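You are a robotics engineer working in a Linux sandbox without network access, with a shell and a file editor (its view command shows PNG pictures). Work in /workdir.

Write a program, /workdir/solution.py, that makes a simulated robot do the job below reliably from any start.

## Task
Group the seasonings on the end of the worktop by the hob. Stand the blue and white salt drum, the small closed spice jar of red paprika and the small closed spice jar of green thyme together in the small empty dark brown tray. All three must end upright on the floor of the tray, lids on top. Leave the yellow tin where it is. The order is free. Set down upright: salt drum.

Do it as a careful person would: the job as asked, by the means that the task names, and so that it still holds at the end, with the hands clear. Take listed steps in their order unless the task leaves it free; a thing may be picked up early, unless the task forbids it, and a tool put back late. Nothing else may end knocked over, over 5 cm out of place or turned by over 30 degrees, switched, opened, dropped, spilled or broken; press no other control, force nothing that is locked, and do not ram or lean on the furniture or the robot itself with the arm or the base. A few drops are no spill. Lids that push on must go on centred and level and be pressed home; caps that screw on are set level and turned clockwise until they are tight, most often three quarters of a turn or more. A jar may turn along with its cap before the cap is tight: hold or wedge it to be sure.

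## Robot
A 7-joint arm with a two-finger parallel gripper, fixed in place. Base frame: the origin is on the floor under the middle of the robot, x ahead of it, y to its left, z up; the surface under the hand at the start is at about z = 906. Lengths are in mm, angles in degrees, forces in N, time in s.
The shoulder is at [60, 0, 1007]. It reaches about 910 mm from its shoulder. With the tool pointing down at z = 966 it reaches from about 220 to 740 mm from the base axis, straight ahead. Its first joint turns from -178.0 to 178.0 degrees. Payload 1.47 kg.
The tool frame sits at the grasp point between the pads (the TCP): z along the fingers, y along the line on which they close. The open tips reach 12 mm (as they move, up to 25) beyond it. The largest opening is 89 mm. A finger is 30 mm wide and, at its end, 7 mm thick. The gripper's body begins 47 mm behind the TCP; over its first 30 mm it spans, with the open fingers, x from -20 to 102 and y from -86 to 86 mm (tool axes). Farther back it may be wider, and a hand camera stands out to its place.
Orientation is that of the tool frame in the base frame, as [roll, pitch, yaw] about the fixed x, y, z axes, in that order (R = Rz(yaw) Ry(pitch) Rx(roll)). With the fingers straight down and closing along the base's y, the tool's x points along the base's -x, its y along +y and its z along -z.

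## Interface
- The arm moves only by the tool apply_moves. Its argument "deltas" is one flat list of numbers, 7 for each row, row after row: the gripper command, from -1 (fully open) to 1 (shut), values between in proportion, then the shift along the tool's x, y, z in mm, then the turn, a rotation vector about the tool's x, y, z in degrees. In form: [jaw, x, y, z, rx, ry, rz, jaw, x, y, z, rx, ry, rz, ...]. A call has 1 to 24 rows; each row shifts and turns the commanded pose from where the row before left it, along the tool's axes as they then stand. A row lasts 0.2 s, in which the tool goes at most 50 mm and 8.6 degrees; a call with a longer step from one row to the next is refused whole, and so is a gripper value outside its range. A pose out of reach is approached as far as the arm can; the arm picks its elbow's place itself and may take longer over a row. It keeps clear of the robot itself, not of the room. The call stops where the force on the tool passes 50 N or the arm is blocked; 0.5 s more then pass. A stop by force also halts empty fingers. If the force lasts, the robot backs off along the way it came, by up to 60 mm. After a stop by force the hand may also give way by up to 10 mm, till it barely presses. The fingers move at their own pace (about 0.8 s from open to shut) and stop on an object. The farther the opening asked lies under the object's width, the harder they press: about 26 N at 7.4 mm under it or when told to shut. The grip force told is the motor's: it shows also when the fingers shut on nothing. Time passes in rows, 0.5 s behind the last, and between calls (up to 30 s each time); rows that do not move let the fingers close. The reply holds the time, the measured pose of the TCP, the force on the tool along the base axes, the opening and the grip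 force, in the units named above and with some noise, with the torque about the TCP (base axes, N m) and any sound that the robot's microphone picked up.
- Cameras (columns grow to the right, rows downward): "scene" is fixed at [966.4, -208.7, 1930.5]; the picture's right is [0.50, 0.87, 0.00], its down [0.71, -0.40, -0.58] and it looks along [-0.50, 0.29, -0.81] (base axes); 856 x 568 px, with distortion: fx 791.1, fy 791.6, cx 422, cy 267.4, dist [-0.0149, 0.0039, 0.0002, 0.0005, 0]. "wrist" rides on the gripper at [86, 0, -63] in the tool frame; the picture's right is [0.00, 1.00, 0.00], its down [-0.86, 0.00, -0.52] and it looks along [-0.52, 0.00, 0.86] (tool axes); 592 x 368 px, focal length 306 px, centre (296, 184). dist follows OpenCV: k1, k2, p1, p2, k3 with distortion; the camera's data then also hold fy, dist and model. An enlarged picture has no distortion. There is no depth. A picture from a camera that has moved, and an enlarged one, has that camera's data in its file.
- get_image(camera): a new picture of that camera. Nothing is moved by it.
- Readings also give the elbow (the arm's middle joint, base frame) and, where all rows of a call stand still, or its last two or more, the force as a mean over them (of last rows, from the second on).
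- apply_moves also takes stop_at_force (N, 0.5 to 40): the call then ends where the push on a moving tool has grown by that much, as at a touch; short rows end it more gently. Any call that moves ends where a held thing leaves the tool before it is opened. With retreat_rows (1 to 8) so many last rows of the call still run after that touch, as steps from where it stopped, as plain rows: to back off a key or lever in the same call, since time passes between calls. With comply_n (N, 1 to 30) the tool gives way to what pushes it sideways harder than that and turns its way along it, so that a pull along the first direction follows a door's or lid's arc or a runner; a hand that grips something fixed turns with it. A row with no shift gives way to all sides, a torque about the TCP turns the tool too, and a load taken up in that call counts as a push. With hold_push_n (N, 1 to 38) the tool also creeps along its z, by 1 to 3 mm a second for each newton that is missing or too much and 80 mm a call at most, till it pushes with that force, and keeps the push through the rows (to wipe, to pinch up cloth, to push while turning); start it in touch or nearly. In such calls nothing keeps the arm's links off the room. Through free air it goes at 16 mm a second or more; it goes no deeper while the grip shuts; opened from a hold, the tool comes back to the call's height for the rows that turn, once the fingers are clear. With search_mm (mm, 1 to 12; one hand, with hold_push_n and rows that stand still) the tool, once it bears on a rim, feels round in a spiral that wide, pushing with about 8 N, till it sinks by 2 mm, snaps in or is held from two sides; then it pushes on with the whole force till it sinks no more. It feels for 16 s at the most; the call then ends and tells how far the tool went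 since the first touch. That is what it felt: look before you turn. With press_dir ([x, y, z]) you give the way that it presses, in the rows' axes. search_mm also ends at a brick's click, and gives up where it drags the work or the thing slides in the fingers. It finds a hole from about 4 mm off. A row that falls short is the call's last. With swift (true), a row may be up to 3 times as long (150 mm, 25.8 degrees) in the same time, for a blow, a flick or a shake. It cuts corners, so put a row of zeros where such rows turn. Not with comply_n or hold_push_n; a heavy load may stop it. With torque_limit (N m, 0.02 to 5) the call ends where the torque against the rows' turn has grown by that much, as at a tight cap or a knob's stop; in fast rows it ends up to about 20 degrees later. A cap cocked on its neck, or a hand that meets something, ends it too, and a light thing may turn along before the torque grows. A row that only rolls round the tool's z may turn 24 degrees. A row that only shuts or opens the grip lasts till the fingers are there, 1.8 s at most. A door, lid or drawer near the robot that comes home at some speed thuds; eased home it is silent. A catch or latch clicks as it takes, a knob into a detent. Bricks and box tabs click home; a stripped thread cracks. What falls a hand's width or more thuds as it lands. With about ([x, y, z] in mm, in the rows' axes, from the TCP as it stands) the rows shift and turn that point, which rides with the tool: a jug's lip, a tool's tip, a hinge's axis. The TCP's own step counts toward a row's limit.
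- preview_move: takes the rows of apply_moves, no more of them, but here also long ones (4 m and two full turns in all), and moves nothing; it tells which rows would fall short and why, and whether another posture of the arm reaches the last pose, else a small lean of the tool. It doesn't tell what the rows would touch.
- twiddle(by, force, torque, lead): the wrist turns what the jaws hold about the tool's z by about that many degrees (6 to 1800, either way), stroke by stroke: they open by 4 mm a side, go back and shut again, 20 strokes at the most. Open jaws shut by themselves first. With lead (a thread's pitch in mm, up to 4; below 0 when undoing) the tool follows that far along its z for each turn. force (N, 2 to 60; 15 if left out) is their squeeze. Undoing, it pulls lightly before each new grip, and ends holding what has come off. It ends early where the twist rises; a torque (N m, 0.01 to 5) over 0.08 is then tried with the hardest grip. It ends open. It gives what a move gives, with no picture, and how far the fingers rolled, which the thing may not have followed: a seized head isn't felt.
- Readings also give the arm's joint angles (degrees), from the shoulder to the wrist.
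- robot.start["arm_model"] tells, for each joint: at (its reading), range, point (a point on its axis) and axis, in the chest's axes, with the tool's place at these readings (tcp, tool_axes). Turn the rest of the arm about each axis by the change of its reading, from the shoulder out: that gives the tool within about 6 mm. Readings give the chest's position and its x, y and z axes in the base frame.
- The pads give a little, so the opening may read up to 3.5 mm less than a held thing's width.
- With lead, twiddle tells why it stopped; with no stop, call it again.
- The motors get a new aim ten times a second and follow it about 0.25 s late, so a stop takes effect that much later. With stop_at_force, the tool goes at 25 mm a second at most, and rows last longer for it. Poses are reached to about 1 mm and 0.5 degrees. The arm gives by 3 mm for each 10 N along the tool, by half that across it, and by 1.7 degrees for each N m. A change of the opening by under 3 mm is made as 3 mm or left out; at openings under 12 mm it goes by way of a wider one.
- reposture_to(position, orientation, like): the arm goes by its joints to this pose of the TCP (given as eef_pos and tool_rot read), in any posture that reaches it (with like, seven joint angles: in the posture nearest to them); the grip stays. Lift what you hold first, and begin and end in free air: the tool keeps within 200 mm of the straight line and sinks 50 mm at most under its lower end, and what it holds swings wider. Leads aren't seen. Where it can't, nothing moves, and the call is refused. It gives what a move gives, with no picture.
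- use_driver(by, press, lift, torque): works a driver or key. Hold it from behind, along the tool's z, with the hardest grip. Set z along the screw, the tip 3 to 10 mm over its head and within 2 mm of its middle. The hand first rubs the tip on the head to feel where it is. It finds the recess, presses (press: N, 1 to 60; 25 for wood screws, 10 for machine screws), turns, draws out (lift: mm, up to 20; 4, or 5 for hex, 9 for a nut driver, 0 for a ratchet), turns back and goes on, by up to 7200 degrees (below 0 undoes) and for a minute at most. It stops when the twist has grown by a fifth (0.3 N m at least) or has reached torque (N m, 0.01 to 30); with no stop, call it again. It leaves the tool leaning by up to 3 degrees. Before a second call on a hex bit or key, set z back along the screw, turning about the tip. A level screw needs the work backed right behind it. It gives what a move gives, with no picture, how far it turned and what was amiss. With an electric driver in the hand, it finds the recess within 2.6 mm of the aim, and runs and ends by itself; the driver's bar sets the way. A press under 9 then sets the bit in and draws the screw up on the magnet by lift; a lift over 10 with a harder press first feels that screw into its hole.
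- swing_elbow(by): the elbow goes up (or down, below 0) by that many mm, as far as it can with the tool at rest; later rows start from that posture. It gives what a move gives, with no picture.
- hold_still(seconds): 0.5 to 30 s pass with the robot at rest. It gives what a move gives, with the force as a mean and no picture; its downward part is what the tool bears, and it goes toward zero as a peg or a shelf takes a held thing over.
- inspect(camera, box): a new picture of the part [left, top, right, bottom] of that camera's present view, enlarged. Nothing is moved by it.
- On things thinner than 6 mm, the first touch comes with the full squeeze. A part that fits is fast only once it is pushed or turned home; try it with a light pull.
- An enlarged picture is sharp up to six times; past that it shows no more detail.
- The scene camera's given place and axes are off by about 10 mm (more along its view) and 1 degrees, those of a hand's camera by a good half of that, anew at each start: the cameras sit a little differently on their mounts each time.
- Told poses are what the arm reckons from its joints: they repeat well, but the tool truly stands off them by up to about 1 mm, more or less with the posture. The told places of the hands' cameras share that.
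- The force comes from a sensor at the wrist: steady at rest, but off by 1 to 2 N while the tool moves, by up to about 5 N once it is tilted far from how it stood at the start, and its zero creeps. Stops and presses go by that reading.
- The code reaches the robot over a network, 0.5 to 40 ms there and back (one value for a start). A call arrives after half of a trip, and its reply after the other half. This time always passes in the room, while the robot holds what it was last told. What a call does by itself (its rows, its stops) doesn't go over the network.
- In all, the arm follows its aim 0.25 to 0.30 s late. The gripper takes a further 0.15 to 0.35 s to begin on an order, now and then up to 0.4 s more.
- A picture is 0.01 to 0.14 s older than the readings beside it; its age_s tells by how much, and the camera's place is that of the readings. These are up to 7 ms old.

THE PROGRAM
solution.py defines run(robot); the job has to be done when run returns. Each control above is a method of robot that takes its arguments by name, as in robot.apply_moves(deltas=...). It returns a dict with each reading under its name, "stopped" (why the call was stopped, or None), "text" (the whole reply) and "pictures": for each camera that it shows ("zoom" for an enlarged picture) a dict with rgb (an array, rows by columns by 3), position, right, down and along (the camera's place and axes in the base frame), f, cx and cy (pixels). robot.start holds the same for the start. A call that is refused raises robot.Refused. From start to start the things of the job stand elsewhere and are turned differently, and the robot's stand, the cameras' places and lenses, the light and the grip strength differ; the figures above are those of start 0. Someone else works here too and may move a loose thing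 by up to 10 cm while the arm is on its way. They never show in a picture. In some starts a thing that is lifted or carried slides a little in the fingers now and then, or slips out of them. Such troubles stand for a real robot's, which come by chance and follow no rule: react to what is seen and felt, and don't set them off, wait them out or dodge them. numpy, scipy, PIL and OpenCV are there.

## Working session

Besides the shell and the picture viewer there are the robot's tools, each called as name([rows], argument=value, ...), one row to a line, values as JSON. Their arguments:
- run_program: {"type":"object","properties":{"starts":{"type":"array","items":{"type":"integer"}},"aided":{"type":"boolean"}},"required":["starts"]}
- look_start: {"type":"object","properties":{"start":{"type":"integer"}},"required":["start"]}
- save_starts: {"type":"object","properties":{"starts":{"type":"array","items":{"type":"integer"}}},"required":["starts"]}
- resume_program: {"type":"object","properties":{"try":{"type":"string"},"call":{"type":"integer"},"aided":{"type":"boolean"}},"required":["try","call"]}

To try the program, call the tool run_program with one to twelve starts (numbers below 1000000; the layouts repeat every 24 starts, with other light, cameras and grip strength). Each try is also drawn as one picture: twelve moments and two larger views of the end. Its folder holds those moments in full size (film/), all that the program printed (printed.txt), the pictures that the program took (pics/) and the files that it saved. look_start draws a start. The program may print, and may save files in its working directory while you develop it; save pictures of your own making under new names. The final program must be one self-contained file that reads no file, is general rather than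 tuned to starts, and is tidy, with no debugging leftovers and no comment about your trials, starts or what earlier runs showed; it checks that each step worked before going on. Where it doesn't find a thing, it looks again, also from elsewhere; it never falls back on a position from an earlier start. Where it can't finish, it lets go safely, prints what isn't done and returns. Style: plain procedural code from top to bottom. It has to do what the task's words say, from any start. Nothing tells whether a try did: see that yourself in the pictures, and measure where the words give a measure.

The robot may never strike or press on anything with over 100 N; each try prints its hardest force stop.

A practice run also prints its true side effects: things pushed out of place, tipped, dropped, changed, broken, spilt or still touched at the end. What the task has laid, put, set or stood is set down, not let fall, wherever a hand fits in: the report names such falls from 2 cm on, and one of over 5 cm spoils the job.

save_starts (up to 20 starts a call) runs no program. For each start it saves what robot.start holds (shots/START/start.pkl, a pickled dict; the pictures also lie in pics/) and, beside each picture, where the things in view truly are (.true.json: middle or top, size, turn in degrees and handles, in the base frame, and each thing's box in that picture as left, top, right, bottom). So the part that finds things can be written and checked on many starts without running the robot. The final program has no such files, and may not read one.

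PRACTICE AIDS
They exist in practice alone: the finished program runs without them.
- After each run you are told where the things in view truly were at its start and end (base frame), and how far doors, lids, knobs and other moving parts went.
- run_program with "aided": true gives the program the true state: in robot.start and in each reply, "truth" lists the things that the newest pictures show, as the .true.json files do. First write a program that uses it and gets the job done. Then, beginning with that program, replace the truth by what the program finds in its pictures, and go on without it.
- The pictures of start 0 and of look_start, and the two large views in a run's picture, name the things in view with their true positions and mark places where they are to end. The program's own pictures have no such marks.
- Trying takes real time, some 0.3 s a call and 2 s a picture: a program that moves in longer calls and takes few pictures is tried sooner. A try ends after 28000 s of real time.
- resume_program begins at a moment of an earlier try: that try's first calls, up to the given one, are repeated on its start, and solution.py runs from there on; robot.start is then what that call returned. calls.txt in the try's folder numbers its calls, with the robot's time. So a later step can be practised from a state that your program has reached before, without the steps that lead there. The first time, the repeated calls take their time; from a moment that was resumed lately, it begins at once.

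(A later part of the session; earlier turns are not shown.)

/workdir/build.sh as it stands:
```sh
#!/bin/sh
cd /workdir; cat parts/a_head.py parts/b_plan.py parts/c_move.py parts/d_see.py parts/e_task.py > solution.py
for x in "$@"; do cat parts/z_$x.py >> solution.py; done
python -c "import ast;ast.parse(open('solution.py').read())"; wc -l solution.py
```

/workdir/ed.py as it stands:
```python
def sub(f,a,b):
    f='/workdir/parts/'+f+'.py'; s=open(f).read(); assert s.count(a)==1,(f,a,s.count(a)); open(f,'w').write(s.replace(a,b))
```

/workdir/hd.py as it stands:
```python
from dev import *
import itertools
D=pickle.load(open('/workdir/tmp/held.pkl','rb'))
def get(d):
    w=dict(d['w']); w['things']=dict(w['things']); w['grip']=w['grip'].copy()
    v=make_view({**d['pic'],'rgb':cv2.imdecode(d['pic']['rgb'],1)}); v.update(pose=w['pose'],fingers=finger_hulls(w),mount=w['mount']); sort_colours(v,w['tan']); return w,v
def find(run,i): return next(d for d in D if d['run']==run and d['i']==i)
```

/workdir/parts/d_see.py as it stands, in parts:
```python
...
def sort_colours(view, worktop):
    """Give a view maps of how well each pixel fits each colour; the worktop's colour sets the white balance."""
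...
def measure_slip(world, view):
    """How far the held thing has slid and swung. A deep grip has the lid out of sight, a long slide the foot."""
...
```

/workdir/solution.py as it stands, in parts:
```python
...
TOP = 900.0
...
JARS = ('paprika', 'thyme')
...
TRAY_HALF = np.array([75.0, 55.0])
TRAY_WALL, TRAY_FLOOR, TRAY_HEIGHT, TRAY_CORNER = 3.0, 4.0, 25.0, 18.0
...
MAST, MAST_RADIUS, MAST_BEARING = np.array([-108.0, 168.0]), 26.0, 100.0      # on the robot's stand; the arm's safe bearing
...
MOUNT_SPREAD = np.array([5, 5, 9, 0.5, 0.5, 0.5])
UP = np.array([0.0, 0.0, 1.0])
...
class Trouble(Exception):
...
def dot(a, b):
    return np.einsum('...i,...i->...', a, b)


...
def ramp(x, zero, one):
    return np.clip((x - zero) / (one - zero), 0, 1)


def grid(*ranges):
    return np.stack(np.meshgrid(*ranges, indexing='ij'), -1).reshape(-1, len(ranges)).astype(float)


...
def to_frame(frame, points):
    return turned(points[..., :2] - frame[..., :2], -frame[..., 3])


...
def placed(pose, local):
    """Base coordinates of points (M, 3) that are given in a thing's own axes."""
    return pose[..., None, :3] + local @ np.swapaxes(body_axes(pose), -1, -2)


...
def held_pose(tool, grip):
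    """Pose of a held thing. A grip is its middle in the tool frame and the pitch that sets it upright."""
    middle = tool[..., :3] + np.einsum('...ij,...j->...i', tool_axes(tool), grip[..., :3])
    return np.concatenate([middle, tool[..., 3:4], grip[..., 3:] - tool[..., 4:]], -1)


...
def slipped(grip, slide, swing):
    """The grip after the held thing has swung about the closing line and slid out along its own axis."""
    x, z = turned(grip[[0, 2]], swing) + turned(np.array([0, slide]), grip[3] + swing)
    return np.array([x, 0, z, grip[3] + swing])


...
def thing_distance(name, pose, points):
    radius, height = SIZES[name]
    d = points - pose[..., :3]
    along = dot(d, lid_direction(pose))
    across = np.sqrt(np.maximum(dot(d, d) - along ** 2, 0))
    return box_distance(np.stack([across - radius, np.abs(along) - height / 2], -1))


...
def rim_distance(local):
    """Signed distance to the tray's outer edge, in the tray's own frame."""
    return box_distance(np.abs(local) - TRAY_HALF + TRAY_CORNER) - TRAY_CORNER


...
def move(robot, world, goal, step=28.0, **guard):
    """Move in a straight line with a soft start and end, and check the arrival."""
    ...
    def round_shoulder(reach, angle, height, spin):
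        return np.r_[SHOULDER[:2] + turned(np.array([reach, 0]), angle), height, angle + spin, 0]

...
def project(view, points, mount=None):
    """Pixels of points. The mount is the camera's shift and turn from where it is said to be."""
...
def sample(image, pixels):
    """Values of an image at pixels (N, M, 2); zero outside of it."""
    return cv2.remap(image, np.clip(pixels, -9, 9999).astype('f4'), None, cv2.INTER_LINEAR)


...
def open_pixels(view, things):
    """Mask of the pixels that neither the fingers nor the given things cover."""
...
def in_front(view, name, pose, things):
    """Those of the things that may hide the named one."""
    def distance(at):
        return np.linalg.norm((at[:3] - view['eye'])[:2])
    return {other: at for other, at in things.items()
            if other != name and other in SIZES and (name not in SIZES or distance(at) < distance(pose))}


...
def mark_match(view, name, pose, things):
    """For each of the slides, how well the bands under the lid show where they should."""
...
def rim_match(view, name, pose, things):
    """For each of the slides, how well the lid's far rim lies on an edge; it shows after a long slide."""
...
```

```bash
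cd /workdir && cp -r parts parts_v8 && python - <<'E'
from ed import sub
sub('a_head',"""MAST, MAST_RADIUS, MAST_BEARING = np.array([-108.0, 168.0]), 26.0, 100.0      # on the robot's stand; the arm's safe bearing
""","""MAST, MAST_RADIUS = np.array([-108.0, 168.0]), 26.0      # the post on the robot's stand
MAST_BEARING = 100.0                                     # up to this bearing the arm is clear of it
""")
sub('b_plan','''"""Elbow, wrist and forearm direction for tool poses, with the elbow up, and a strain that is below 0 within reach."""''',
'''"""Elbow, wrist and forearm direction for tool poses, elbow up, and a strain that is below 0 within reach."""''')
sub('b_plan',"""    grips = []
    for pitch, depth, aside in grid(np.r_[-52:-11:10, 0, 12:73:5], (40, 30, 25, 20, 16, 12), (0,) if upright else (0, 8)):
""","""    grips = []
    pitches, depths = np.r_[-52:-11:10, 0, 12:73:5], (40, 30, 25, 20, 16, 12)
    for pitch, depth, aside in grid(pitches, depths, (0,) if upright else (0, 8)):
""")
sub('c_move',"""    move(robot, world, round_shoulder(np.clip(reach, 300, 380), min(angle, MAST_BEARING), TOP + 325, np.clip(spin, -140, 140)))
""","""    reach, angle, spin = np.clip(reach, 300, 380), min(angle, MAST_BEARING), np.clip(spin, -140, 140)
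    move(robot, world, round_shoulder(reach, angle, TOP + 325, spin))
""")
sub('d_see',"""    upper = np.vstack([out * top + UP * (level - height / 2) for level in np.arange(height - 9, band + 8, -22)] or [out[:0]])
""","""    upper = np.vstack([out[:0]] + [out * top + UP * (level - height / 2) for level in range(height - 9, band + 8, -22)])
""")
sub('d_see',"""            points.append(out * np.r_[TRAY_HALF - 1.8, 0] + share * way * np.r_[TRAY_HALF - TRAY_CORNER, 0] + TRAY_HEIGHT * UP)
""","""            middle = out * np.r_[TRAY_HALF - 1.8, 0] + TRAY_HEIGHT * UP
            points.append(middle + share * way * np.r_[TRAY_HALF - TRAY_CORNER, 0])
""")
sub('d_see',"""    shown = sample(open_pixels(view, in_front(view, name, pose, things)), np.vstack([pixels, [0, 0]])[:, None])[:-1, 0] > 0.99
""","""    mask = open_pixels(view, in_front(view, name, pose, things))
    shown = sample(mask, np.vstack([pixels, [0, 0]])[:, None])[:-1, 0] > 0.99
""")
sub('d_see',"""        return {name: first[name] + step @ ways[name] for name, step in zip(first, steps)}, mount * MOUNT_SPREAD if calibrate else None
""","""        now = {name: first[name] + step @ ways[name] for name, step in zip(first, steps)}
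        return now, mount * MOUNT_SPREAD if calibrate else None
""")
sub('d_see',"""        return np.concatenate([0.5 * x] + [weight * dot(project(view, placed(now[name], local), mount) - pixels, normals)
                                           for view, name, (local, pixels, normals, weight) in edges])
""","""        offsets = [weight * dot(project(view, placed(now[name], local), mount) - pixels, normals)
                   for view, name, (local, pixels, normals, weight) in edges]
        return np.concatenate([0.5 * x] + offsets)
""")
sub('d_see','''    name, grip = world['held'], world['grip']
    pose = held_pose(world['pose'], grip)
    things = in_front(view, name, pose, world['things'])
    match = mark_match(view, name, pose, things)
    if match.max() < 0.45 and name not in JARS and grip[3] >= 0:
        match = rim_match(view, name, pose, things)
''','''    def pose_after(slide, swing):
        return held_pose(world['pose'], slipped(world['grip'], slide, swing))

    name, pose = world['held'], pose_after(0, 0)
    things = in_front(view, name, pose, world['things'])
    match = mark_match(view, name, pose, things)
    if match.max() < 0.45 and name not in JARS and world['grip'][3] >= 0:
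        match = rim_match(view, name, pose, things)
''')
sub('d_see',"held_pose(world['pose'], slipped(grip, 0, swing))","pose_after(0, swing)")
sub('d_see',"held_pose(world['pose'], slipped(grip, *slip))","pose_after(*slip)")
sub('e_task',"""    poses = grid(np.arange(60, 420, 60), (40, 120, 200, 280), (TOP + 250, TOP + 320), np.arange(-150, 151, 30), (0, 20, 40))
""","""    poses = grid(range(60, 420, 60), range(40, 300, 80), (TOP + 250, TOP + 320), range(-150, 151, 30), (0, 20, 40))
""")
sub('e_task',"""        news = np.minimum(news, np.where(shown_before, 0.7 * ramp(np.linalg.norm(rays - rays_before, axis=-1), 0, 0.6), 1))
""","""        parallax = ramp(np.linalg.norm(rays - rays_before, axis=-1), 0, 0.6)
        news = np.minimum(news, np.where(shown_before, 0.7 * parallax, 1))
""")
sub('e_task',"""    return (min(u, v, 365 - v) > 12 and not -radius - 3 < rim_distance(to_frame(world['tray'], foot)) < radius - 3
            and all(thing_distance(other, at, foot) > radius - 3 for other, at in world['things'].items() if other != name))
""","""    over_rim = -radius - 3 < rim_distance(to_frame(world['tray'], foot)) < radius - 3
    gaps = [thing_distance(other, at, foot) - radius for other, at in world['things'].items() if other != name]
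    return min(u, v, 365 - v) > 12 and not over_rim and all(gap > -3 for gap in gaps)
""")
E
awk 'length>120{print FILENAME":"FNR": "$0}' parts/[a-e]_*.py; ./build.sh; grep -n -B3 -A3 "^# -----" solution.py | grep -v '^--' | cut -c1-80 | head -70; cat both.sh; head -12 t50.py
```

```text
1464 solution.py
91-    """A step did not work out."""
92-
93-
94:# ---------------------------------------------------------------- geometry
95-
96-def unit(v):
97-    return v / np.maximum(np.linalg.norm(v, axis=-1, keepdims=True), 1e-9)
243-    return TOP + TRAY_FLOOR * (rim_distance(to_frame(world['tray'], points))
244-
245-
246:# ---------------------------------------------------------------- the arm a
247-
248-def arm_posture(poses):
249-    """Elbow, wrist and forearm direction for tool poses, elbow up, and a st
399-    return poses[roomy.argmax()] if roomy.any() else pose
400-
401-
402:# ---------------------------------------------------------------- planning 
403-
404-def stands_in_tray(world, name):
405-    if world['tray'] is None or name not in world['things'] or not is_uprigh
591-    return None
592-
593-
594:# ---------------------------------------------------------------- moving
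595-
596-def take_reading(world, reply):
597-    """Note the measured state of the arm."""
680-    raise_elbow(robot, world)
681-
682-
683:# ---------------------------------------------------------------- pictures
684-
685-def make_view(picture):
686-    """A picture with its camera's data."""
778-    }
779-
780-
781:# ---------------------------------------------------------------- finding t
782-
783-def find_worktop(views):
784-    """The worktop's frame, and by how much it beats the best guess that is 
881-    return poses
882-
883-
884:# ---------------------------------------------------------------- fitting o
885-
886-def cylinder_edges(radius, low, high, eye, ends):
887-    """Points and directions of the edges that a cylinder shows to an eye, i
992-    return len(weights), weights.sum() / max(len(weights), 1)
993-
994-
995:# ---------------------------------------------------------------- knowing w
996-
997-def weigh_up(views, masks, name, guess, others):
998-    """A guess fitted to the edges, with the evidence for it: 0 to 1 each fo
1098-    return moved
1099-
1100-
1101:# ---------------------------------------------------------------- watching
1102-
1103-def mark_match(view, name, pose, things):
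1104-    """For each of the slides, how well the bands under the lid show where 
1162-    return slide, 0.0
1163-
1164-
1165:# ---------------------------------------------------------------- looking 
1166-
1167-def look(robot, world):
1168-    """A new view from the wrist camera."""
#!/bin/bash
export OMP_NUM_THREADS=1 OPENBLAS_NUM_THREADS=1
f=$1; shift
python $f 0 "$@" > tmp/o0.txt 2>&1 &
python $f 1 "$@" > tmp/o1.txt 2>&1
wait
cat tmp/o0.txt tmp/o1.txt
# survey stress test: python t50.py part mode [pattern]
from sv import *
part=int(sys.argv[1]); mode=sys.argv[2]; pat=sys.argv[3] if len(sys.argv)>3 else '*'
SC={}
_w=weigh_up
def weigh_up(V,m,n,g,o):
    r=_w(V,m,n,g,o); SC.setdefault(n,[]).append(r); return r
import dev; dev.weigh_up=weigh_up
def spoil(rgb,P,rng):
    x=rgb*P['gain']
    x=255*(x/255)**P['gamma']
    if P['blur']: x=cv2.GaussianBlur(x.astype('f4'),(0,0),P['blur'])
```

```bash
cd /workdir && cat > t68.py <<'E'
from hd import *
part=int(sys.argv[1]); rng=np.random.default_rng(part+7*int(sys.argv[2]))
H=[list(g) for k,g in itertools.groupby(D,lambda d:(d['run'],d['hold']))]; n=bad=0
for hi,h in enumerate(H):
    if hi%2!=part: continue
    a=rng.uniform(-.18,.18); gain=np.exp([a+rng.normal(0,.04),0,-a+rng.normal(0,.04)])*np.exp(rng.uniform(-.5,.2)); blur=rng.uniform(.4,1.0); noise=rng.uniform(1,4)
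    g=h[0]['w']['grip']
    for d in h[::2]:
        if d['tilt']>2 or abs(d['loc'][2]-g[2])>14 : continue
        w,v=get(d); w['grip']=g.copy()
        v['rgb']=np.clip(cv2.GaussianBlur((v['rgb']*gain).astype('f4'),(0,0),blur)+rng.normal(0,noise,v['rgb'].shape),0,255).round().astype('f4')
        sort_colours(v,w['tan']*gain*np.exp(rng.normal(0,.015,3)))
        sl,sw=measure_slip(w,v); n+=1
        if sw or abs(sl-(d['loc'][2]-g[2]))>6: bad+=1; print(d['run'],d['i'],d['name'],g.round(),(d['loc']-g[:3]).round(),d['tilt'],'est',sl,sw,np.log(gain).round(2))
print(bad,'of',n)
E
./both.sh t68.py 1 | cut -c1-150
```

```text
0 of 403
0 of 375
```

```bash
cd /workdir && ./build.sh && grep -n "open(\|pickle\|truth\|DBG\|import " solution.py; md5sum solution.py; cp solution.py tmp/solution_candidate1.py
```

```text
1464 solution.py
10:import itertools
12:import cv2
13:import numpy as np
14:from scipy.optimize import least_squares, minimize
15:from scipy.sparse import csr_matrix
16:from scipy.sparse.csgraph import dijkstra
17:from scipy.spatial.transform import Rotation
e6ca011e8cafd7aa1647059fe0435fdc  solution.py
```

run_program(starts=[18,19,20,21,22,23,205,206,208,209,220,222], aided=false)

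```text
start 18: the program ran to its end; ended at 440 s after 228 calls; force stops 0; side effects: none; picture: runs/021_start18/film.png
truly, at the start (base frame, mm): blue salt drum middle [557.0, -149.0, 962.0], turned -107.0 degrees; condiment tray top [394.0, -197.0, 904.0], turned -90.0 degrees; paprika spice jar middle [567.0, -365.0, 947.0], turned -91.0 degrees; thyme spice jar middle [653.0, -130.0, 947.0], turned 180.0 degrees; moka pot lid middle [405.0, 110.0, 1122.0], turned to -0.0 degrees (shut 0.0, open 100.0); moka pot top middle [405.0, 87.0, 1068.0], turned -90.0 degrees; moka pot boiler middle [405.0, 110.0, 980.0], turned -90.0 degrees; front left ring knob middle [435.0, -35.0, 922.0], turned to 0.0 degrees (shut 0.0, open 160.0); front right ring knob middle [355.0, -35.0, 922.0], turned to 0.0 degrees (shut 0.0, open 160.0); back right ring knob middle [515.0, -35.0, 922.0], turned to 0.0 degrees (shut 0.0, open 160.0); back left ring knob middle [595.0, -35.0, 922.0], turned to 0.0 degrees (shut 0.0, open 160.0); condiment tray middle [394.0, -197.0, 912.0], turned -90.0 degrees; hob spark button middle [672.0, -35.0, 907.0], slid to -0.0 (shut 0.0, open 2.0)
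truly, at the end (base frame, mm): blue salt drum middle [420.0, -196.0, 966.0], turned -107.0 degrees; condiment tray top [394.0, -197.0, 904.0], turned -90.0 degrees; paprika spice jar middle [355.0, -222.0, 951.0], turned -91.0 degrees; thyme spice jar middle [354.0, -174.0, 951.0], turned -126.0 degrees; yellow chicory tin middle [703.0, -330.0, 975.0], turned -140.0 degrees; condiment tray middle [394.0, -197.0, 912.0], turned -90.0 degrees; knotted bread bag middle [730.0, -565.0, 900.0], turned -90.0 degrees
truly, parts that move: moka pot lid turns from 0 (shut) to 100 (open) degrees: -0 at the start, -0 to -0 on the way, -0 at the end; front left ring knob turns from 0 (shut) to 160 (open) degrees: 0 at the start, 0 to 0 on the way, 0 at the end; front right ring knob turns from 0 (shut) to 160 (open) degrees: 0 at the start, 0 to 0 on the way, 0 at the end; back right ring knob turns from 0 (shut) to 160 (open) degrees: 0 at the start, 0 to 0 on the way, 0 at the end; back left ring knob turns from 0 (shut) to 160 (open) degrees: 0 at the start, 0 to 0 on the way, 0 at the end; hob spark button slides from 0 (shut) to 2 (open) mm: -0 at the start, -0 to -0 on the way, -0 at the end
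Letting go and looking again: the thyme has slipped in the fingers.
Letting go and looking again: the thyme has slipped in the fingers.
Letting go and looking again: the salt has slipped in the fingers.
The salt drum, the paprika jar and the thyme jar stand in the tray.

start 19: the program ran to its end; ended at 199 s after 117 calls; force stops 0; side effects: none; picture: runs/021_start19/film.png
truly, at the start (base frame, mm): blue salt drum middle [377.0, 552.0, 962.0], turned -1.0 degrees; condiment tray top [181.0, 344.0, 904.0], turned -145.0 degrees; paprika spice jar middle [358.0, 394.0, 947.0], turned 142.0 degrees; thyme spice jar middle [111.0, 638.0, 947.0], turned 91.0 degrees; moka pot lid middle [-110.0, 405.0, 1122.0], turned to -0.0 degrees (shut 0.0, open 100.0); moka pot top middle [-87.0, 405.0, 1068.0], turned 0.0 degrees; moka pot boiler middle [-110.0, 405.0, 980.0], turned 0.0 degrees; front right ring knob middle [35.0, 355.0, 922.0], turned to 0.0 degrees (shut 0.0, open 160.0); front left ring knob middle [35.0, 435.0, 922.0], turned to 0.0 degrees (shut 0.0, open 160.0); back right ring knob middle [35.0, 515.0, 922.0], turned to 0.0 degrees (shut 0.0, open 160.0); condiment tray middle [181.0, 344.0, 912.0], turned -145.0 degrees; back left ring knob middle [35.0, 595.0, 922.0], turned to 0.0 degrees (shut 0.0, open 160.0); hob spark button middle [35.0, 672.0, 907.0], slid to -0.0 (shut 0.0, open 2.0)
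truly, at the end (base frame, mm): blue salt drum middle [196.0, 326.0, 966.0], turned 4.0 degrees; paprika spice jar middle [138.0, 366.0, 951.0], turned 140.0 degrees; thyme spice jar middle [178.0, 392.0, 951.0], turned 121.0 degrees; condiment tray middle [181.0, 344.0, 912.0], turned -145.0 degrees; front right ring knob middle [35.0, 355.0, 922.0], turned to 0.0 degrees (shut 0.0, open 160.0); front left ring knob middle [35.0, 435.0, 922.0], turned to 0.0 degrees (shut 0.0, open 160.0)
truly, parts that move: moka pot lid turns from 0 (shut) to 100 (open) degrees: -0 at the start, -0 to -0 on the way, -0 at the end; front right ring knob turns from 0 (shut) to 160 (open) degrees: 0 at the start, 0 to 0 on the way, 0 at the end; front left ring knob turns from 0 (shut) to 160 (open) degrees: 0 at the start, 0 to 0 on the way, 0 at the end; back right ring knob turns from 0 (shut) to 160 (open) degrees: 0 at the start, 0 to 0 on the way, 0 at the end; back left ring knob turns from 0 (shut) to 160 (open) degrees: 0 at the start, 0 to 0 on the way, 0 at the end; hob spark button slides from 0 (shut) to 2 (open) mm: -0 at the start, -0 to -0 on the way, -0 at the end
The salt drum, the paprika jar and the thyme jar stand in the tray.

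start 20: the program ran to its end; ended at 343 s after 179 calls; force stops 0; side effects: none; picture: runs/021_start20/film.png
truly, at the start (base frame, mm): blue salt drum middle [611.0, 171.0, 962.0], turned -117.0 degrees; condiment tray top [441.0, 115.0, 904.0], turned 72.0 degrees; paprika spice jar middle [618.0, 54.0, 947.0], turned -123.0 degrees; thyme spice jar middle [565.0, 318.0, 947.0], turned -123.0 degrees; condiment tray middle [441.0, 115.0, 912.0], turned 72.0 degrees; front right ring knob middle [346.0, 226.0, 922.0], turned to 0.0 degrees (shut 0.0, open 160.0); front left ring knob middle [403.0, 283.0, 922.0], turned to 0.0 degrees (shut 0.0, open 160.0); moka pot lid middle [279.0, 364.0, 1122.0], turned to -0.0 degrees (shut 0.0, open 100.0); moka pot top middle [295.0, 348.0, 1068.0], turned -45.0 degrees; back right ring knob middle [460.0, 340.0, 922.0], turned to 0.0 degrees (shut 0.0, open 160.0); moka pot boiler middle [279.0, 364.0, 980.0], turned -45.0 degrees; candle drawer middle [574.0, 142.0, 779.0], slid to 0.0 (shut 0.0, open 384.0)
truly, at the end (base frame, mm): blue salt drum middle [462.0, 107.0, 966.0], turned -117.0 degrees; paprika spice jar middle [393.0, 106.0, 951.0], turned -126.0 degrees; thyme spice jar middle [408.0, 151.0, 951.0], turned -124.0 degrees; condiment tray middle [441.0, 115.0, 912.0], turned 72.0 degrees; yellow chicory tin middle [766.0, 229.0, 975.0], turned -95.0 degrees; front right ring knob middle [346.0, 226.0, 922.0], turned to 0.0 degrees (shut 0.0, open 160.0); front left ring knob middle [403.0, 283.0, 922.0], turned to 0.0 degrees (shut 0.0, open 160.0); back right ring knob middle [460.0, 340.0, 922.0], turned to 0.0 degrees (shut 0.0, open 160.0); moka pot lid middle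 [279.0, 364.0, 1122.0], turned to -0.0 degrees (shut 0.0, open 100.0)
truly, parts that move: front right ring knob turns from 0 (shut) to 160 (open) degrees: 0 at the start, 0 to 0 on the way, 0 at the end; front left ring knob turns from 0 (shut) to 160 (open) degrees: 0 at the start, 0 to 0 on the way, 0 at the end; moka pot lid turns from 0 (shut) to 100 (open) degrees: -0 at the start, -0 to -0 on the way, -0 at the end; back right ring knob turns from 0 (shut) to 160 (open) degrees: 0 at the start, 0 to 0 on the way, 0 at the end; candle drawer slides from 0 (shut) to 384 (open) mm: 0 at the start, 0 to 0 on the way, 0 at the end; back left ring knob turns from 0 (shut) to 160 (open) degrees: 0 at the start, 0 to 0 on the way, 0 at the end; hob spark button slides from 0 (shut) to 2 (open) mm: -0 at the start, -0 to -0 on the way, -0 at the end
Letting go and looking again: the paprika has slipped in the fingers.
Letting go and looking again: the paprika has slipped in the fingers.
The salt drum, the paprika jar and the thyme jar stand in the tray.

start 21: the program ran to its end; ended at 173 s after 110 calls; force stops 0; side effects: none; picture: runs/021_start21/film.png
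truly, at the start (base frame, mm): blue salt drum middle [566.0, 163.0, 962.0], turned -162.0 degrees; condiment tray top [418.0, 257.0, 904.0], turned 4.0 degrees; paprika spice jar middle [489.0, 67.0, 947.0], turned 38.0 degrees; thyme spice jar middle [508.0, 411.0, 947.0], turned -48.0 degrees; moka pot lid middle [209.0, 435.0, 1122.0], turned to -0.0 degrees (shut 0.0, open 100.0); moka pot top middle [224.0, 419.0, 1068.0], turned -45.0 degrees; moka pot boiler middle [209.0, 435.0, 980.0], turned -45.0 degrees; front right ring knob middle [276.0, 297.0, 922.0], turned to 0.0 degrees (shut 0.0, open 160.0); front left ring knob middle [332.0, 354.0, 922.0], turned to 0.0 degrees (shut 0.0, open 160.0); back right ring knob middle [389.0, 410.0, 922.0], turned to 0.0 degrees (shut 0.0, open 160.0); condiment tray middle [418.0, 257.0, 912.0], turned 4.0 degrees; back left ring knob middle [445.0, 467.0, 922.0], turned to 0.0 degrees (shut 0.0, open 160.0)
truly, at the end (base frame, mm): blue salt drum middle [420.0, 233.0, 966.0], turned -162.0 degrees; paprika spice jar middle [391.0, 296.0, 951.0], turned 39.0 degrees; thyme spice jar middle [438.0, 298.0, 951.0], turned 1.0 degrees; moka pot lid middle [209.0, 435.0, 1122.0], turned to -0.0 degrees (shut 0.0, open 100.0); moka pot top middle [224.0, 419.0, 1068.0], turned -45.0 degrees; condiment tray middle [418.0, 257.0, 912.0], turned 4.0 degrees; front right ring knob middle [276.0, 297.0, 922.0], turned to 0.0 degrees (shut 0.0, open 160.0); front left ring knob middle [332.0, 354.0, 922.0], turned to 0.0 degrees (shut 0.0, open 160.0); back right ring knob middle [389.0, 410.0, 922.0], turned to 0.0 degrees (shut 0.0, open 160.0); moka pot boiler middle [209.0, 435.0, 980.0], turned -45.0 degrees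; yellow chicory tin middle [668.0, 272.0, 975.0], turned -95.0 degrees; back left ring knob middle [445.0, 467.0, 922.0], turned to 0.0 degrees (shut 0.0, open 160.0)
truly, parts that move: moka pot lid turns from 0 (shut) to 100 (open) degrees: -0 at the start, -0 to -0 on the way, -0 at the end; front right ring knob turns from 0 (shut) to 160 (open) degrees: 0 at the start, 0 to 0 on the way, 0 at the end; front left ring knob turns from 0 (shut) to 160 (open) degrees: 0 at the start, 0 to 0 on the way, 0 at the end; back right ring knob turns from 0 (shut) to 160 (open) degrees: 0 at the start, 0 to 0 on the way, 0 at the end; back left ring knob turns from 0 (shut) to 160 (open) degrees: 0 at the start, 0 to 0 on the way, 0 at the end; candle drawer slides from 0 (shut) to 384 (open) mm: 0 at the start, 0 to 0 on the way, 0 at the end; hob spark button slides from 0 (shut) to 2 (open) mm: -0 at the start, -0 to -0 on the way, -0 at the end
The salt drum, the paprika jar and the thyme jar stand in the tray.

start 22: the program ran to its end; ended at 189 s after 111 calls; force stops 0; side effects: none; picture: runs/021_start22/film.png
truly, at the start (base frame, mm): blue salt drum middle [593.0, 238.0, 962.0], turned -111.0 degrees; condiment tray top [377.0, 144.0, 904.0], turned -24.0 degrees; paprika spice jar middle [496.0, 91.0, 947.0], turned 130.0 degrees; thyme spice jar middle [479.0, 314.0, 947.0], turned 145.0 degrees; condiment tray middle [377.0, 144.0, 912.0], turned -24.0 degrees; front right ring knob middle [276.0, 297.0, 922.0], turned to 0.0 degrees (shut 0.0, open 160.0); front left ring knob middle [332.0, 354.0, 922.0], turned to 0.0 degrees (shut 0.0, open 160.0); yellow chicory tin middle [729.0, 333.0, 975.0], turned -95.0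 degrees; back right ring knob middle [389.0, 410.0, 922.0], turned to 0.0 degrees (shut 0.0, open 160.0); table fork middle [732.0, -117.0, 826.0], turned -45.0 degrees
truly, at the end (base frame, mm): blue salt drum middle [386.0, 167.0, 966.0], turned -112.0 degrees; condiment tray top [377.0, 144.0, 904.0], turned -24.0 degrees; paprika spice jar middle [382.0, 97.0, 951.0], turned 130.0 degrees; thyme spice jar middle [339.0, 117.0, 951.0], turned 174.0 degrees; moka pot lid middle [209.0, 435.0, 1122.0], turned to -0.0 degrees (shut 0.0, open 100.0); moka pot top middle [224.0, 419.0, 1068.0], turned -45.0 degrees; front right ring knob middle [276.0, 297.0, 922.0], turned to 0.0 degrees (shut 0.0, open 160.0); condiment tray middle [377.0, 144.0, 912.0], turned -24.0 degrees; front left ring knob middle [332.0, 354.0, 922.0], turned to 0.0 degrees (shut 0.0, open 160.0); back right ring knob middle [389.0, 410.0, 922.0], turned to 0.0 degrees (shut 0.0, open 160.0); moka pot boiler middle [209.0, 435.0, 980.0], turned -45.0 degrees; back left ring knob middle [445.0, 467.0, 922.0], turned to 0.0 degrees (shut 0.0, open 160.0); yellow chicory tin middle [729.0, 333.0, 975.0], turned -95.0 degrees
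truly, parts that move: front right ring knob turns from 0 (shut) to 160 (open) degrees: 0 at the start, 0 to 0 on the way, 0 at the end; front left ring knob turns from 0 (shut) to 160 (open) degrees: 0 at the start, 0 to 0 on the way, 0 at the end; back right ring knob turns from 0 (shut) to 160 (open) degrees: 0 at the start, 0 to 0 on the way, 0 at the end; moka pot lid turns from 0 (shut) to 100 (open) degrees: -0 at the start, -0 to -0 on the way, -0 at the end; back left ring knob turns from 0 (shut) to 160 (open) degrees: 0 at the start, 0 to 0 on the way, 0 at the end; hob spark button slides from 0 (shut) to 2 (open) mm: -0 at the start, -0 to -0 on the way, -0 at the end; candle drawer slides from 0 (shut) to 384 (open) mm: 0 at the start, 0 to 0 on the way, 0 at the end
The salt drum, the paprika jar and the thyme jar stand in the tray.

start 23: the program ran to its end; ended at 210 s after 123 calls; force stops 0; side effects: none; picture: runs/021_start23/film.png
truly, at the start (base frame, mm): blue salt drum middle [489.0, 247.0, 962.0], turned -125.0 degrees; condiment tray top [384.0, 135.0, 904.0], turned -123.0 degrees; paprika spice jar middle [639.0, 64.0, 947.0], turned -45.0 degrees; thyme spice jar middle [564.0, 375.0, 947.0], turned 137.0 degrees; moka pot lid middle [244.0, 400.0, 1122.0], turned to -0.0 degrees (shut 0.0, open 100.0); moka pot top middle [260.0, 384.0, 1068.0], turned -45.0 degrees; moka pot boiler middle [244.0, 400.0, 980.0], turned -45.0 degrees; back right ring knob middle [424.0, 375.0, 922.0], turned to 0.0 degrees (shut 0.0, open 160.0); front left ring knob middle [368.0, 318.0, 922.0], turned to 0.0 degrees (shut 0.0, open 160.0); back left ring knob middle [481.0, 431.0, 922.0], turned to 0.0 degrees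 (shut 0.0, open 160.0); front right ring knob middle [311.0, 262.0, 922.0], turned to 0.0 degrees (shut 0.0, open 160.0); hob spark button middle [535.0, 486.0, 907.0], slid to -0.0 (shut 0.0, open 2.0); condiment tray middle [384.0, 135.0, 912.0], turned -123.0 degrees; white coarse salt tub middle [675.0, 499.0, 931.0], turned 55.0 degrees
truly, at the end (base frame, mm): blue salt drum middle [404.0, 123.0, 966.0], turned -126.0 degrees; paprika spice jar middle [336.0, 138.0, 951.0], turned -45.0 degrees; thyme spice jar middle [362.0, 178.0, 951.0], turned 127.0 degrees; condiment tray middle [384.0, 135.0, 912.0], turned -123.0 degrees; front right ring knob middle [311.0, 262.0, 922.0], turned to 0.0 degrees (shut 0.0, open 160.0); front left ring knob middle [368.0, 318.0, 922.0], turned to 0.0 degrees (shut 0.0, open 160.0); moka pot lid middle [244.0, 400.0, 1122.0], turned to -0.0 degrees (shut 0.0, open 100.0)
truly, parts that move: moka pot lid turns from 0 (shut) to 100 (open) degrees: -0 at the start, -0 to -0 on the way, -0 at the end; back right ring knob turns from 0 (shut) to 160 (open) degrees: 0 at the start, 0 to 0 on the way, 0 at the end; front left ring knob turns from 0 (shut) to 160 (open) degrees: 0 at the start, 0 to 0 on the way, 0 at the end; back left ring knob turns from 0 (shut) to 160 (open) degrees: 0 at the start, 0 to 0 on the way, 0 at the end; front right ring knob turns from 0 (shut) to 160 (open) degrees: 0 at the start, 0 to 0 on the way, 0 at the end; hob spark button slides from 0 (shut) to 2 (open) mm: -0 at the start, -0 to -0 on the way, -0 at the end; candle drawer slides from 0 (shut) to 384 (open) mm: 0 at the start, 0 to 0 on the way, 0 at the end
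The salt drum, the paprika jar and the thyme jar stand in the tray.

start 205: the program ran to its end; ended at 197 s after 116 calls; force stops 0; side effects: none; picture: runs/021_start205/film.png
truly, at the start (base frame, mm): blue salt drum middle [620.0, 163.0, 962.0], turned -108.0 degrees; condiment tray top [424.0, 213.0, 904.0], turned -66.0 degrees; paprika spice jar middle [633.0, 60.0, 947.0], turned -52.0 degrees; thyme spice jar middle [648.0, 302.0, 947.0], turned -135.0 degrees; moka pot lid middle [279.0, 435.0, 1122.0], turned to -0.0 degrees (shut 0.0, open 100.0); moka pot top middle [295.0, 419.0, 1068.0], turned -45.0 degrees; moka pot boiler middle [279.0, 435.0, 980.0], turned -45.0 degrees; front right ring knob middle [346.0, 297.0, 922.0], turned to 0.0 degrees (shut 0.0, open 160.0); front left ring knob middle [403.0, 354.0, 922.0], turned to 0.0 degrees (shut 0.0, open 160.0); back right ring knob middle [460.0, 410.0, 922.0], turned to 0.0 degrees (shut 0.0, open 160.0); condiment tray middle [424.0, 213.0, 912.0], turned -66.0 degrees; back left ring knob middle [516.0, 467.0, 922.0], turned to 0.0 degrees (shut 0.0, open 160.0)
truly, at the end (base frame, mm): blue salt drum middle [445.0, 221.0, 966.0], turned -139.0 degrees; paprika spice jar middle [395.0, 173.0, 951.0], turned -52.0 degrees; thyme spice jar middle [376.0, 217.0, 951.0], turned -136.0 degrees; moka pot lid middle [279.0, 435.0, 1122.0], turned to -0.0 degrees (shut 0.0, open 100.0); moka pot top middle [295.0, 419.0, 1068.0], turned -45.0 degrees; condiment tray middle [424.0, 213.0, 912.0], turned -66.0 degrees; front right ring knob middle [346.0, 297.0, 922.0], turned to 0.0 degrees (shut 0.0, open 160.0); front left ring knob middle [403.0, 354.0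, 922.0], turned to 0.0 degrees (shut 0.0, open 160.0); back right ring knob middle [460.0, 410.0, 922.0], turned to 0.0 degrees (shut 0.0, open 160.0); moka pot boiler middle [279.0, 435.0, 980.0], turned -45.0 degrees; yellow chicory tin middle [749.0, 227.0, 975.0], turned -95.0 degrees; back left ring knob middle [516.0, 467.0, 922.0], turned to 0.0 degrees (shut 0.0, open 160.0)
truly, parts that move: moka pot lid turns from 0 (shut) to 100 (open) degrees: -0 at the start, -0 to -0 on the way, -0 at the end; front right ring knob turns from 0 (shut) to 160 (open) degrees: 0 at the start, 0 to 0 on the way, 0 at the end; front left ring knob turns from 0 (shut) to 160 (open) degrees: 0 at the start, 0 to 0 on the way, 0 at the end; back right ring knob turns from 0 (shut) to 160 (open) degrees: 0 at the start, 0 to 0 on the way, 0 at the end; back left ring knob turns from 0 (shut) to 160 (open) degrees: 0 at the start, 0 to 0 on the way, 0 at the end; hob spark button slides from 0 (shut) to 2 (open) mm: -0 at the start, -0 to -0 on the way, -0 at the end; candle drawer slides from 0 (shut) to 384 (open) mm: 0 at the start, 0 to 0 on the way, 0 at the end
The salt drum, the paprika jar and the thyme jar stand in the tray.

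start 206: the program ran to its end; ended at 206 s after 121 calls; force stops 0; side effects: none; picture: runs/021_start206/film.png
truly, at the start (base frame, mm): blue salt drum middle [771.0, 152.0, 962.0], turned 80.0 degrees; condiment tray top [556.0, 197.0, 904.0], turned 63.0 degrees; paprika spice jar middle [651.0, 114.0, 947.0], turned -135.0 degrees; thyme spice jar middle [658.0, 404.0, 947.0], turned -135.0 degrees; front right ring knob middle [382.0, 262.0, 922.0], turned to 0.0 degrees (shut 0.0, open 160.0); condiment tray middle [556.0, 197.0, 912.0], turned 63.0 degrees
truly, at the end (base frame, mm): blue salt drum middle [579.0, 184.0, 966.0], turned 80.0 degrees; paprika spice jar middle [507.0, 191.0, 951.0], turned -131.0 degrees; thyme spice jar middle [530.0, 235.0, 951.0], turned -139.0 degrees; moka pot lid middle [315.0, 400.0, 1122.0], turned to -0.0 degrees (shut 0.0, open 100.0); moka pot top middle [330.0, 384.0, 1068.0], turned -45.0 degrees; front right ring knob middle [382.0, 262.0, 922.0], turned to 0.0 degrees (shut 0.0, open 160.0); condiment tray middle [556.0, 197.0, 912.0], turned 63.0 degrees; front left ring knob middle [438.0, 318.0, 922.0], turned to 0.0 degrees (shut 0.0, open 160.0); back right ring knob middle [495.0, 375.0, 922.0], turned to 0.0 degrees (shut 0.0, open 160.0); moka pot boiler middle [315.0, 400.0, 980.0], turned -45.0 degrees; back left ring knob middle [551.0, 431.0, 922.0], turned to 0.0 degrees (shut 0.0, open 160.0); yellow chicory tin middle [835.0, 298.0, 975.0], turned -95.0 degrees
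truly, parts that move: front right ring knob turns from 0 (shut) to 160 (open) degrees: 0 at the start, 0 to 0 on the way, 0 at the end; moka pot lid turns from 0 (shut) to 100 (open) degrees: -0 at the start, -0 to -0 on the way, -0 at the end; front left ring knob turns from 0 (shut) to 160 (open) degrees: 0 at the start, 0 to 0 on the way, 0 at the end; back right ring knob turns from 0 (shut) to 160 (open) degrees: 0 at the start, 0 to 0 on the way, 0 at the end; back left ring knob turns from 0 (shut) to 160 (open) degrees: 0 at the start, 0 to 0 on the way, 0 at the end; candle drawer slides from 0 (shut) to 384 (open) mm: 0 at the start, 0 to 0 on the way, 0 at the end; hob spark button slides from 0 (shut) to 2 (open) mm: -0 at the start, -0 to -0 on the way, -0 at the end
The salt drum, the paprika jar and the thyme jar stand in the tray.

start 208: the program ran to its end; ended at 196 s after 120 calls; force stops 0; side effects: none; picture: runs/021_start208/film.png
truly, at the start (base frame, mm): blue salt drum middle [589.0, 309.0, 962.0], turned -92.0 degrees; condiment tray top [421.0, 190.0, 904.0], turned -84.0 degrees; paprika spice jar middle [607.0, 141.0, 947.0], turned -135.0 degrees; thyme spice jar middle [614.0, 431.0, 947.0], turned -135.0 degrees; moka pot lid middle [244.0, 400.0, 1122.0], turned to -0.0 degrees (shut 0.0, open 100.0); moka pot top middle [260.0, 384.0, 1068.0], turned -45.0 degrees; front right ring knob middle [311.0, 262.0, 922.0], turned to 0.0 degrees (shut 0.0, open 160.0); condiment tray middle [421.0, 190.0, 912.0], turned -84.0 degrees; front left ring knob middle [368.0, 318.0, 922.0], turned to 0.0 degrees (shut 0.0, open 160.0); moka pot boiler middle [244.0, 400.0, 980.0], turned -45.0 degrees; back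 right ring knob middle [424.0, 375.0, 922.0], turned to 0.0 degrees (shut 0.0, open 160.0); back left ring knob middle [481.0, 431.0, 922.0], turned to 0.0 degrees (shut 0.0, open 160.0)
truly, at the end (base frame, mm): blue salt drum middle [446.0, 192.0, 966.0], turned -92.0 degrees; paprika spice jar middle [382.0, 163.0, 951.0], turned -135.0 degrees; thyme spice jar middle [379.0, 210.0, 951.0], turned -91.0 degrees; yellow chicory tin middle [791.0, 325.0, 975.0], turned -95.0 degrees; condiment tray middle [421.0, 190.0, 912.0], turned -84.0 degrees; knotted bread bag middle [951.0, 152.0, 900.0], turned -45.0 degrees
truly, parts that move: moka pot lid turns from 0 (shut) to 100 (open) degrees: -0 at the start, -0 to -0 on the way, -0 at the end; front right ring knob turns from 0 (shut) to 160 (open) degrees: 0 at the start, 0 to 0 on the way, 0 at the end; front left ring knob turns from 0 (shut) to 160 (open) degrees: 0 at the start, 0 to 0 on the way, 0 at the end; back right ring knob turns from 0 (shut) to 160 (open) degrees: 0 at the start, 0 to 0 on the way, 0 at the end; back left ring knob turns from 0 (shut) to 160 (open) degrees: 0 at the start, 0 to 0 on the way, 0 at the end; hob spark button slides from 0 (shut) to 2 (open) mm: -0 at the start, -0 to -0 on the way, -0 at the end; candle drawer slides from 0 (shut) to 384 (open) mm: 0 at the start, 0 to 0 on the way, 0 at the end
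The salt drum, the paprika jar and the thyme jar stand in the tray.

start 209: the program ran to its end; ended at 181 s after 113 calls; force stops 0; side effects: none; picture: runs/021_start209/film.png
truly, at the start (base frame, mm): blue salt drum middle [623.0, 118.0, 962.0], turned 155.0 degrees; condiment tray top [368.0, 156.0, 904.0], turned 51.0 degrees; paprika spice jar middle [493.0, 19.0, 947.0], turned -57.0 degrees; thyme spice jar middle [539.0, 296.0, 947.0], turned -135.0 degrees; moka pot lid middle [244.0, 400.0, 1122.0], turned to -0.0 degrees (shut 0.0, open 100.0); condiment tray middle [368.0, 156.0, 912.0], turned 51.0 degrees; moka pot top middle [260.0, 384.0, 1068.0], turned -45.0 degrees; front right ring knob middle [311.0, 262.0, 922.0], turned to 0.0 degrees (shut 0.0, open 160.0); front left ring knob middle [368.0, 318.0, 922.0], turned to 0.0 degrees (shut 0.0, open 160.0); moka pot boiler middle [244.0, 400.0, 980.0], turned -45.0 degrees; back right ring knob middle [424.0, 375.0, 922.0], turned to 0.0 degrees (shut 0.0, open 160.0)
truly, at the end (base frame, mm): blue salt drum middle [384.0, 140.0, 966.0], turned -150.0 degrees; thyme spice jar middle [351.0, 201.0, 951.0], turned -135.0 degrees; yellow chicory tin middle [716.0, 190.0, 975.0], turned -95.0 degrees; condiment tray middle [368.0, 156.0, 912.0], turned 51.0 degrees; knotted bread bag middle [951.0, 152.0, 900.0], turned -45.0 degrees
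truly, parts that move: moka pot lid turns from 0 (shut) to 100 (open) degrees: -0 at the start, -0 to -0 on the way, -0 at the end; front right ring knob turns from 0 (shut) to 160 (open) degrees: 0 at the start, 0 to 0 on the way, 0 at the end; front left ring knob turns from 0 (shut) to 160 (open) degrees: 0 at the start, 0 to 0 on the way, 0 at the end; back right ring knob turns from 0 (shut) to 160 (open) degrees: 0 at the start, 0 to 0 on the way, 0 at the end; back left ring knob turns from 0 (shut) to 160 (open) degrees: 0 at the start, 0 to 0 on the way, 0 at the end; candle drawer slides from 0 (shut) to 384 (open) mm: 0 at the start, 0 to 0 on the way, 0 at the end; hob spark button slides from 0 (shut) to 2 (open) mm: -0 at the start, -0 to -0 on the way, -0 at the end
The salt drum, the paprika jar and the thyme jar stand in the tray.

start 220: the program ran to its end; ended at 261 s after 149 calls; force stops 0; side effects: none; picture: runs/021_start220/film.png
truly, at the start (base frame, mm): blue salt drum middle [543.0, -271.0, 962.0], turned 82.0 degrees; condiment tray top [426.0, -147.0, 904.0], turned -93.0 degrees; paprika spice jar middle [590.0, -367.0, 947.0], turned -111.0 degrees; thyme spice jar middle [638.0, -80.0, 947.0], turned 180.0 degrees; moka pot lid middle [405.0, 160.0, 1122.0], turned to -0.0 degrees (shut 0.0, open 100.0); moka pot top middle [405.0, 137.0, 1068.0], turned -90.0 degrees; front right ring knob middle [355.0, 15.0, 922.0], turned to 0.0 degrees (shut 0.0, open 160.0); moka pot boiler middle [405.0, 160.0, 980.0], turned -90.0 degrees; front left ring knob middle [435.0, 15.0, 922.0], turned to 0.0 degrees (shut 0.0, open 160.0); back right ring knob middle [515.0, 15.0, 922.0], turned to 0.0 degrees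 (shut 0.0, open 160.0); condiment tray middle [426.0, -147.0, 912.0], turned -93.0 degrees; back left ring knob middle [595.0, 15.0, 922.0], turned to 0.0 degrees (shut 0.0, open 160.0); hob spark button middle [672.0, 15.0, 907.0], slid to -0.0 (shut 0.0, open 2.0)
truly, at the end (base frame, mm): blue salt drum middle [452.0, -149.0, 966.0], turned 55.0 degrees; condiment tray top [426.0, -147.0, 904.0], turned -93.0 degrees; paprika spice jar middle [385.0, -169.0, 951.0], turned -102.0 degrees; thyme spice jar middle [385.0, -122.0, 951.0], turned -180.0 degrees; moka pot lid middle [405.0, 160.0, 1122.0], turned to -0.0 degrees (shut 0.0, open 100.0); moka pot top middle [405.0, 137.0, 1068.0], turned -90.0 degrees; front right ring knob middle [355.0, 15.0, 922.0], turned to 0.0 degrees (shut 0.0, open 160.0); condiment tray middle [426.0, -147.0, 912.0], turned -93.0 degrees; front left ring knob middle [435.0, 15.0, 922.0], turned to 0.0 degrees (shut 0.0, open 160.0); moka pot boiler middle [405.0, 160.0, 980.0], turned -90.0 degrees; back right ring knob middle [515.0, 15.0, 922.0], turned to 0.0 degrees (shut 0.0, open 160.0); back left ring knob middle [595.0, 15.0, 922.0], turned to 0.0 degrees (shut 0.0, open 160.0)
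truly, parts that move: moka pot lid turns from 0 (shut) to 100 (open) degrees: -0 at the start, -0 to -0 on the way, -0 at the end; front right ring knob turns from 0 (shut) to 160 (open) degrees: 0 at the start, 0 to 0 on the way, 0 at the end; front left ring knob turns from 0 (shut) to 160 (open) degrees: 0 at the start, 0 to 0 on the way, 0 at the end; back right ring knob turns from 0 (shut) to 160 (open) degrees: 0 at the start, 0 to 0 on the way, 0 at the end; back left ring knob turns from 0 (shut) to 160 (open) degrees: 0 at the start, 0 to 0 on the way, 0 at the end; hob spark button slides from 0 (shut) to 2 (open) mm: -0 at the start, -0 to -0 on the way, -0 at the end
Letting go and looking again: the salt has slipped in the fingers.
The salt drum, the paprika jar and the thyme jar stand in the tray.

start 222: the program ran to its end; ended at 267 s after 143 calls; force stops 0; side effects: none; picture: runs/021_start222/film.png
truly, at the start (base frame, mm): blue salt drum middle [330.0, -738.0, 962.0], turned 174.0 degrees; condiment tray top [445.0, -357.0, 904.0], turned -168.0 degrees; paprika spice jar middle [466.0, -230.0, 947.0], turned 27.0 degrees; thyme spice jar middle [501.0, -528.0, 947.0], turned 96.0 degrees; lid middle [-70.0, -660.0, 1059.0], turned -180.0 degrees; yellow chicory tin middle [320.0, -600.0, 975.0], turned 130.0 degrees; black server middle [-171.0, -523.0, 956.0], turned 54.0 degrees; black cutlery tray middle [0.0, -375.0, 842.0], turned -180.0 degrees; knotted bread bag middle [85.0, -630.0, 900.0], turned -180.0 degrees; table fork middle [0.0, -371.0, 826.0], turned -180.0 degrees; table fork middle [0.0, -457.0, 826.0], turned -180.0 degrees; table spoon middle [-1.0, -414.0, 828.0], turned -180.0 degrees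; plum spatula middle [-151.0, -579.0, 957.0], turned -19.0 degrees; table spoon middle [-1.0, -328.0, 828.0], turned -180.0 degrees; tall pasta jar middle [-70.0, -660.0, 944.0], turned -180.0 degrees; table fork middle [0.0, -285.0, 826.0], turned -180.0 degrees
truly, at the end (base frame, mm): blue salt drum middle [451.0, -380.0, 966.0], turned -168.0 degrees; condiment tray top [445.0, -357.0, 904.0], turned -168.0 degrees; paprika spice jar middle [414.0, -322.0, 951.0], turned 28.0 degrees; thyme spice jar middle [460.0, -312.0, 951.0], turned 96.0 degrees; condiment tray middle [445.0, -357.0, 912.0], turned -168.0 degrees
truly, parts that move: front left ring knob turns from 0 (shut) to 160 (open) degrees: 0 at the start, 0 to 0 on the way, 0 at the end; front right ring knob turns from 0 (shut) to 160 (open) degrees: 0 at the start, 0 to 0 on the way, 0 at the end; back right ring knob turns from 0 (shut) to 160 (open) degrees: 0 at the start, 0 to 0 on the way, 0 at the end; candle drawer slides from 0 (shut) to 384 (open) mm: 0 at the start, 0 to 0 on the way, 0 at the end; back left ring knob turns from 0 (shut) to 160 (open) degrees: 0 at the start, 0 to 0 on the way, 0 at the end; hob spark button slides from 0 (shut) to 2 (open) mm: -0 at the start, -0 to -0 on the way, -0 at the end
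Letting go and looking again: the salt is not where it was.
The salt drum, the paprika jar and the thyme jar stand in the tray.
```

```bash
cd /workdir && cat > t69.py <<'E'
import numpy as np
# tray x,y,turn ; salt ; paprika ; thyme (true end states as told)
E={18:((394,-197,-90),(420,-196),(355,-222),(354,-174)),19:((181,344,-145),(196,326),(138,366),(178,392)),20:((441,115,72),(462,107),(393,106),(408,151)),
21:((418,257,4),(420,233),(391,296),(438,298)),22:((377,144,-24),(386,167),(382,97),(339,117)),23:((384,135,-123),(404,123),(336,138),(362,178)),
205:((424,213,-66),(445,221),(395,173),(376,217)),206:((556,197,63),(579,184),(507,191),(530,235)),208:((421,190,-84),(446,192),(382,163),(379,210)),
209:((368,156,51),(384,140),None,(351,201)),220:((426,-147,-93),(452,-149),(385,-169),(385,-122)),222:((445,-357,-168),(451,-380),(414,-322),(460,-312))}
for s,(t,*P) in E.items():
    a=np.radians(t[2]+90); R=np.array([[np.cos(a),np.sin(a)],[-np.sin(a),np.cos(a)]])
    print(s,[None if p is None else round(float((np.array([72,52])-np.abs(R@(np.array(p)-t[:2]))).min()-r),1) for p,r in zip(P,(35,20,20))])
E
python t69.py; ls runs/021_start209 runs/021_start209/film; ls runs/021_start209/pics | tail -8; cat runs/021_start222/printed.txt
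```

```text
18 [11.0, 7.0, 9.0]
19 [13.7, 9.3, 6.9]
20 [14.6, 8.6, 8.0]
21 [12.9, 7.8, 9.2]
22 [12.3, 8.3, 8.3]
23 [13.7, 8.4, 7.9]
205 [14.6, 7.3, 8.8]
206 [10.6, 4.4, 9.9]
208 [11.9, 9.2, 7.7]
209 [14.5, None, 7.7]
220 [10.9, 7.9, 9.2]
222 [13.3, 9.0, 8.0]
runs/021_start209:
calls.txt
film
film.png
pics
printed.txt
solution.py

runs/021_start209/film:
00_0s.png
01_7s.png
02_27s.png
03_46s.png
04_61s.png
05_74s.png
06_92s.png
07_104s.png
08_120s.png
09_135s.png
10_162s.png
11_181s.png
127_wrist.json
127_wrist.png
130_wrist.json
130_wrist.png
133_wrist.json
133_wrist.png
136_wrist.json
136_wrist.png
Letting go and looking again: the salt is not where it was.
The salt drum, the paprika jar and the thyme jar stand in the tray.
```

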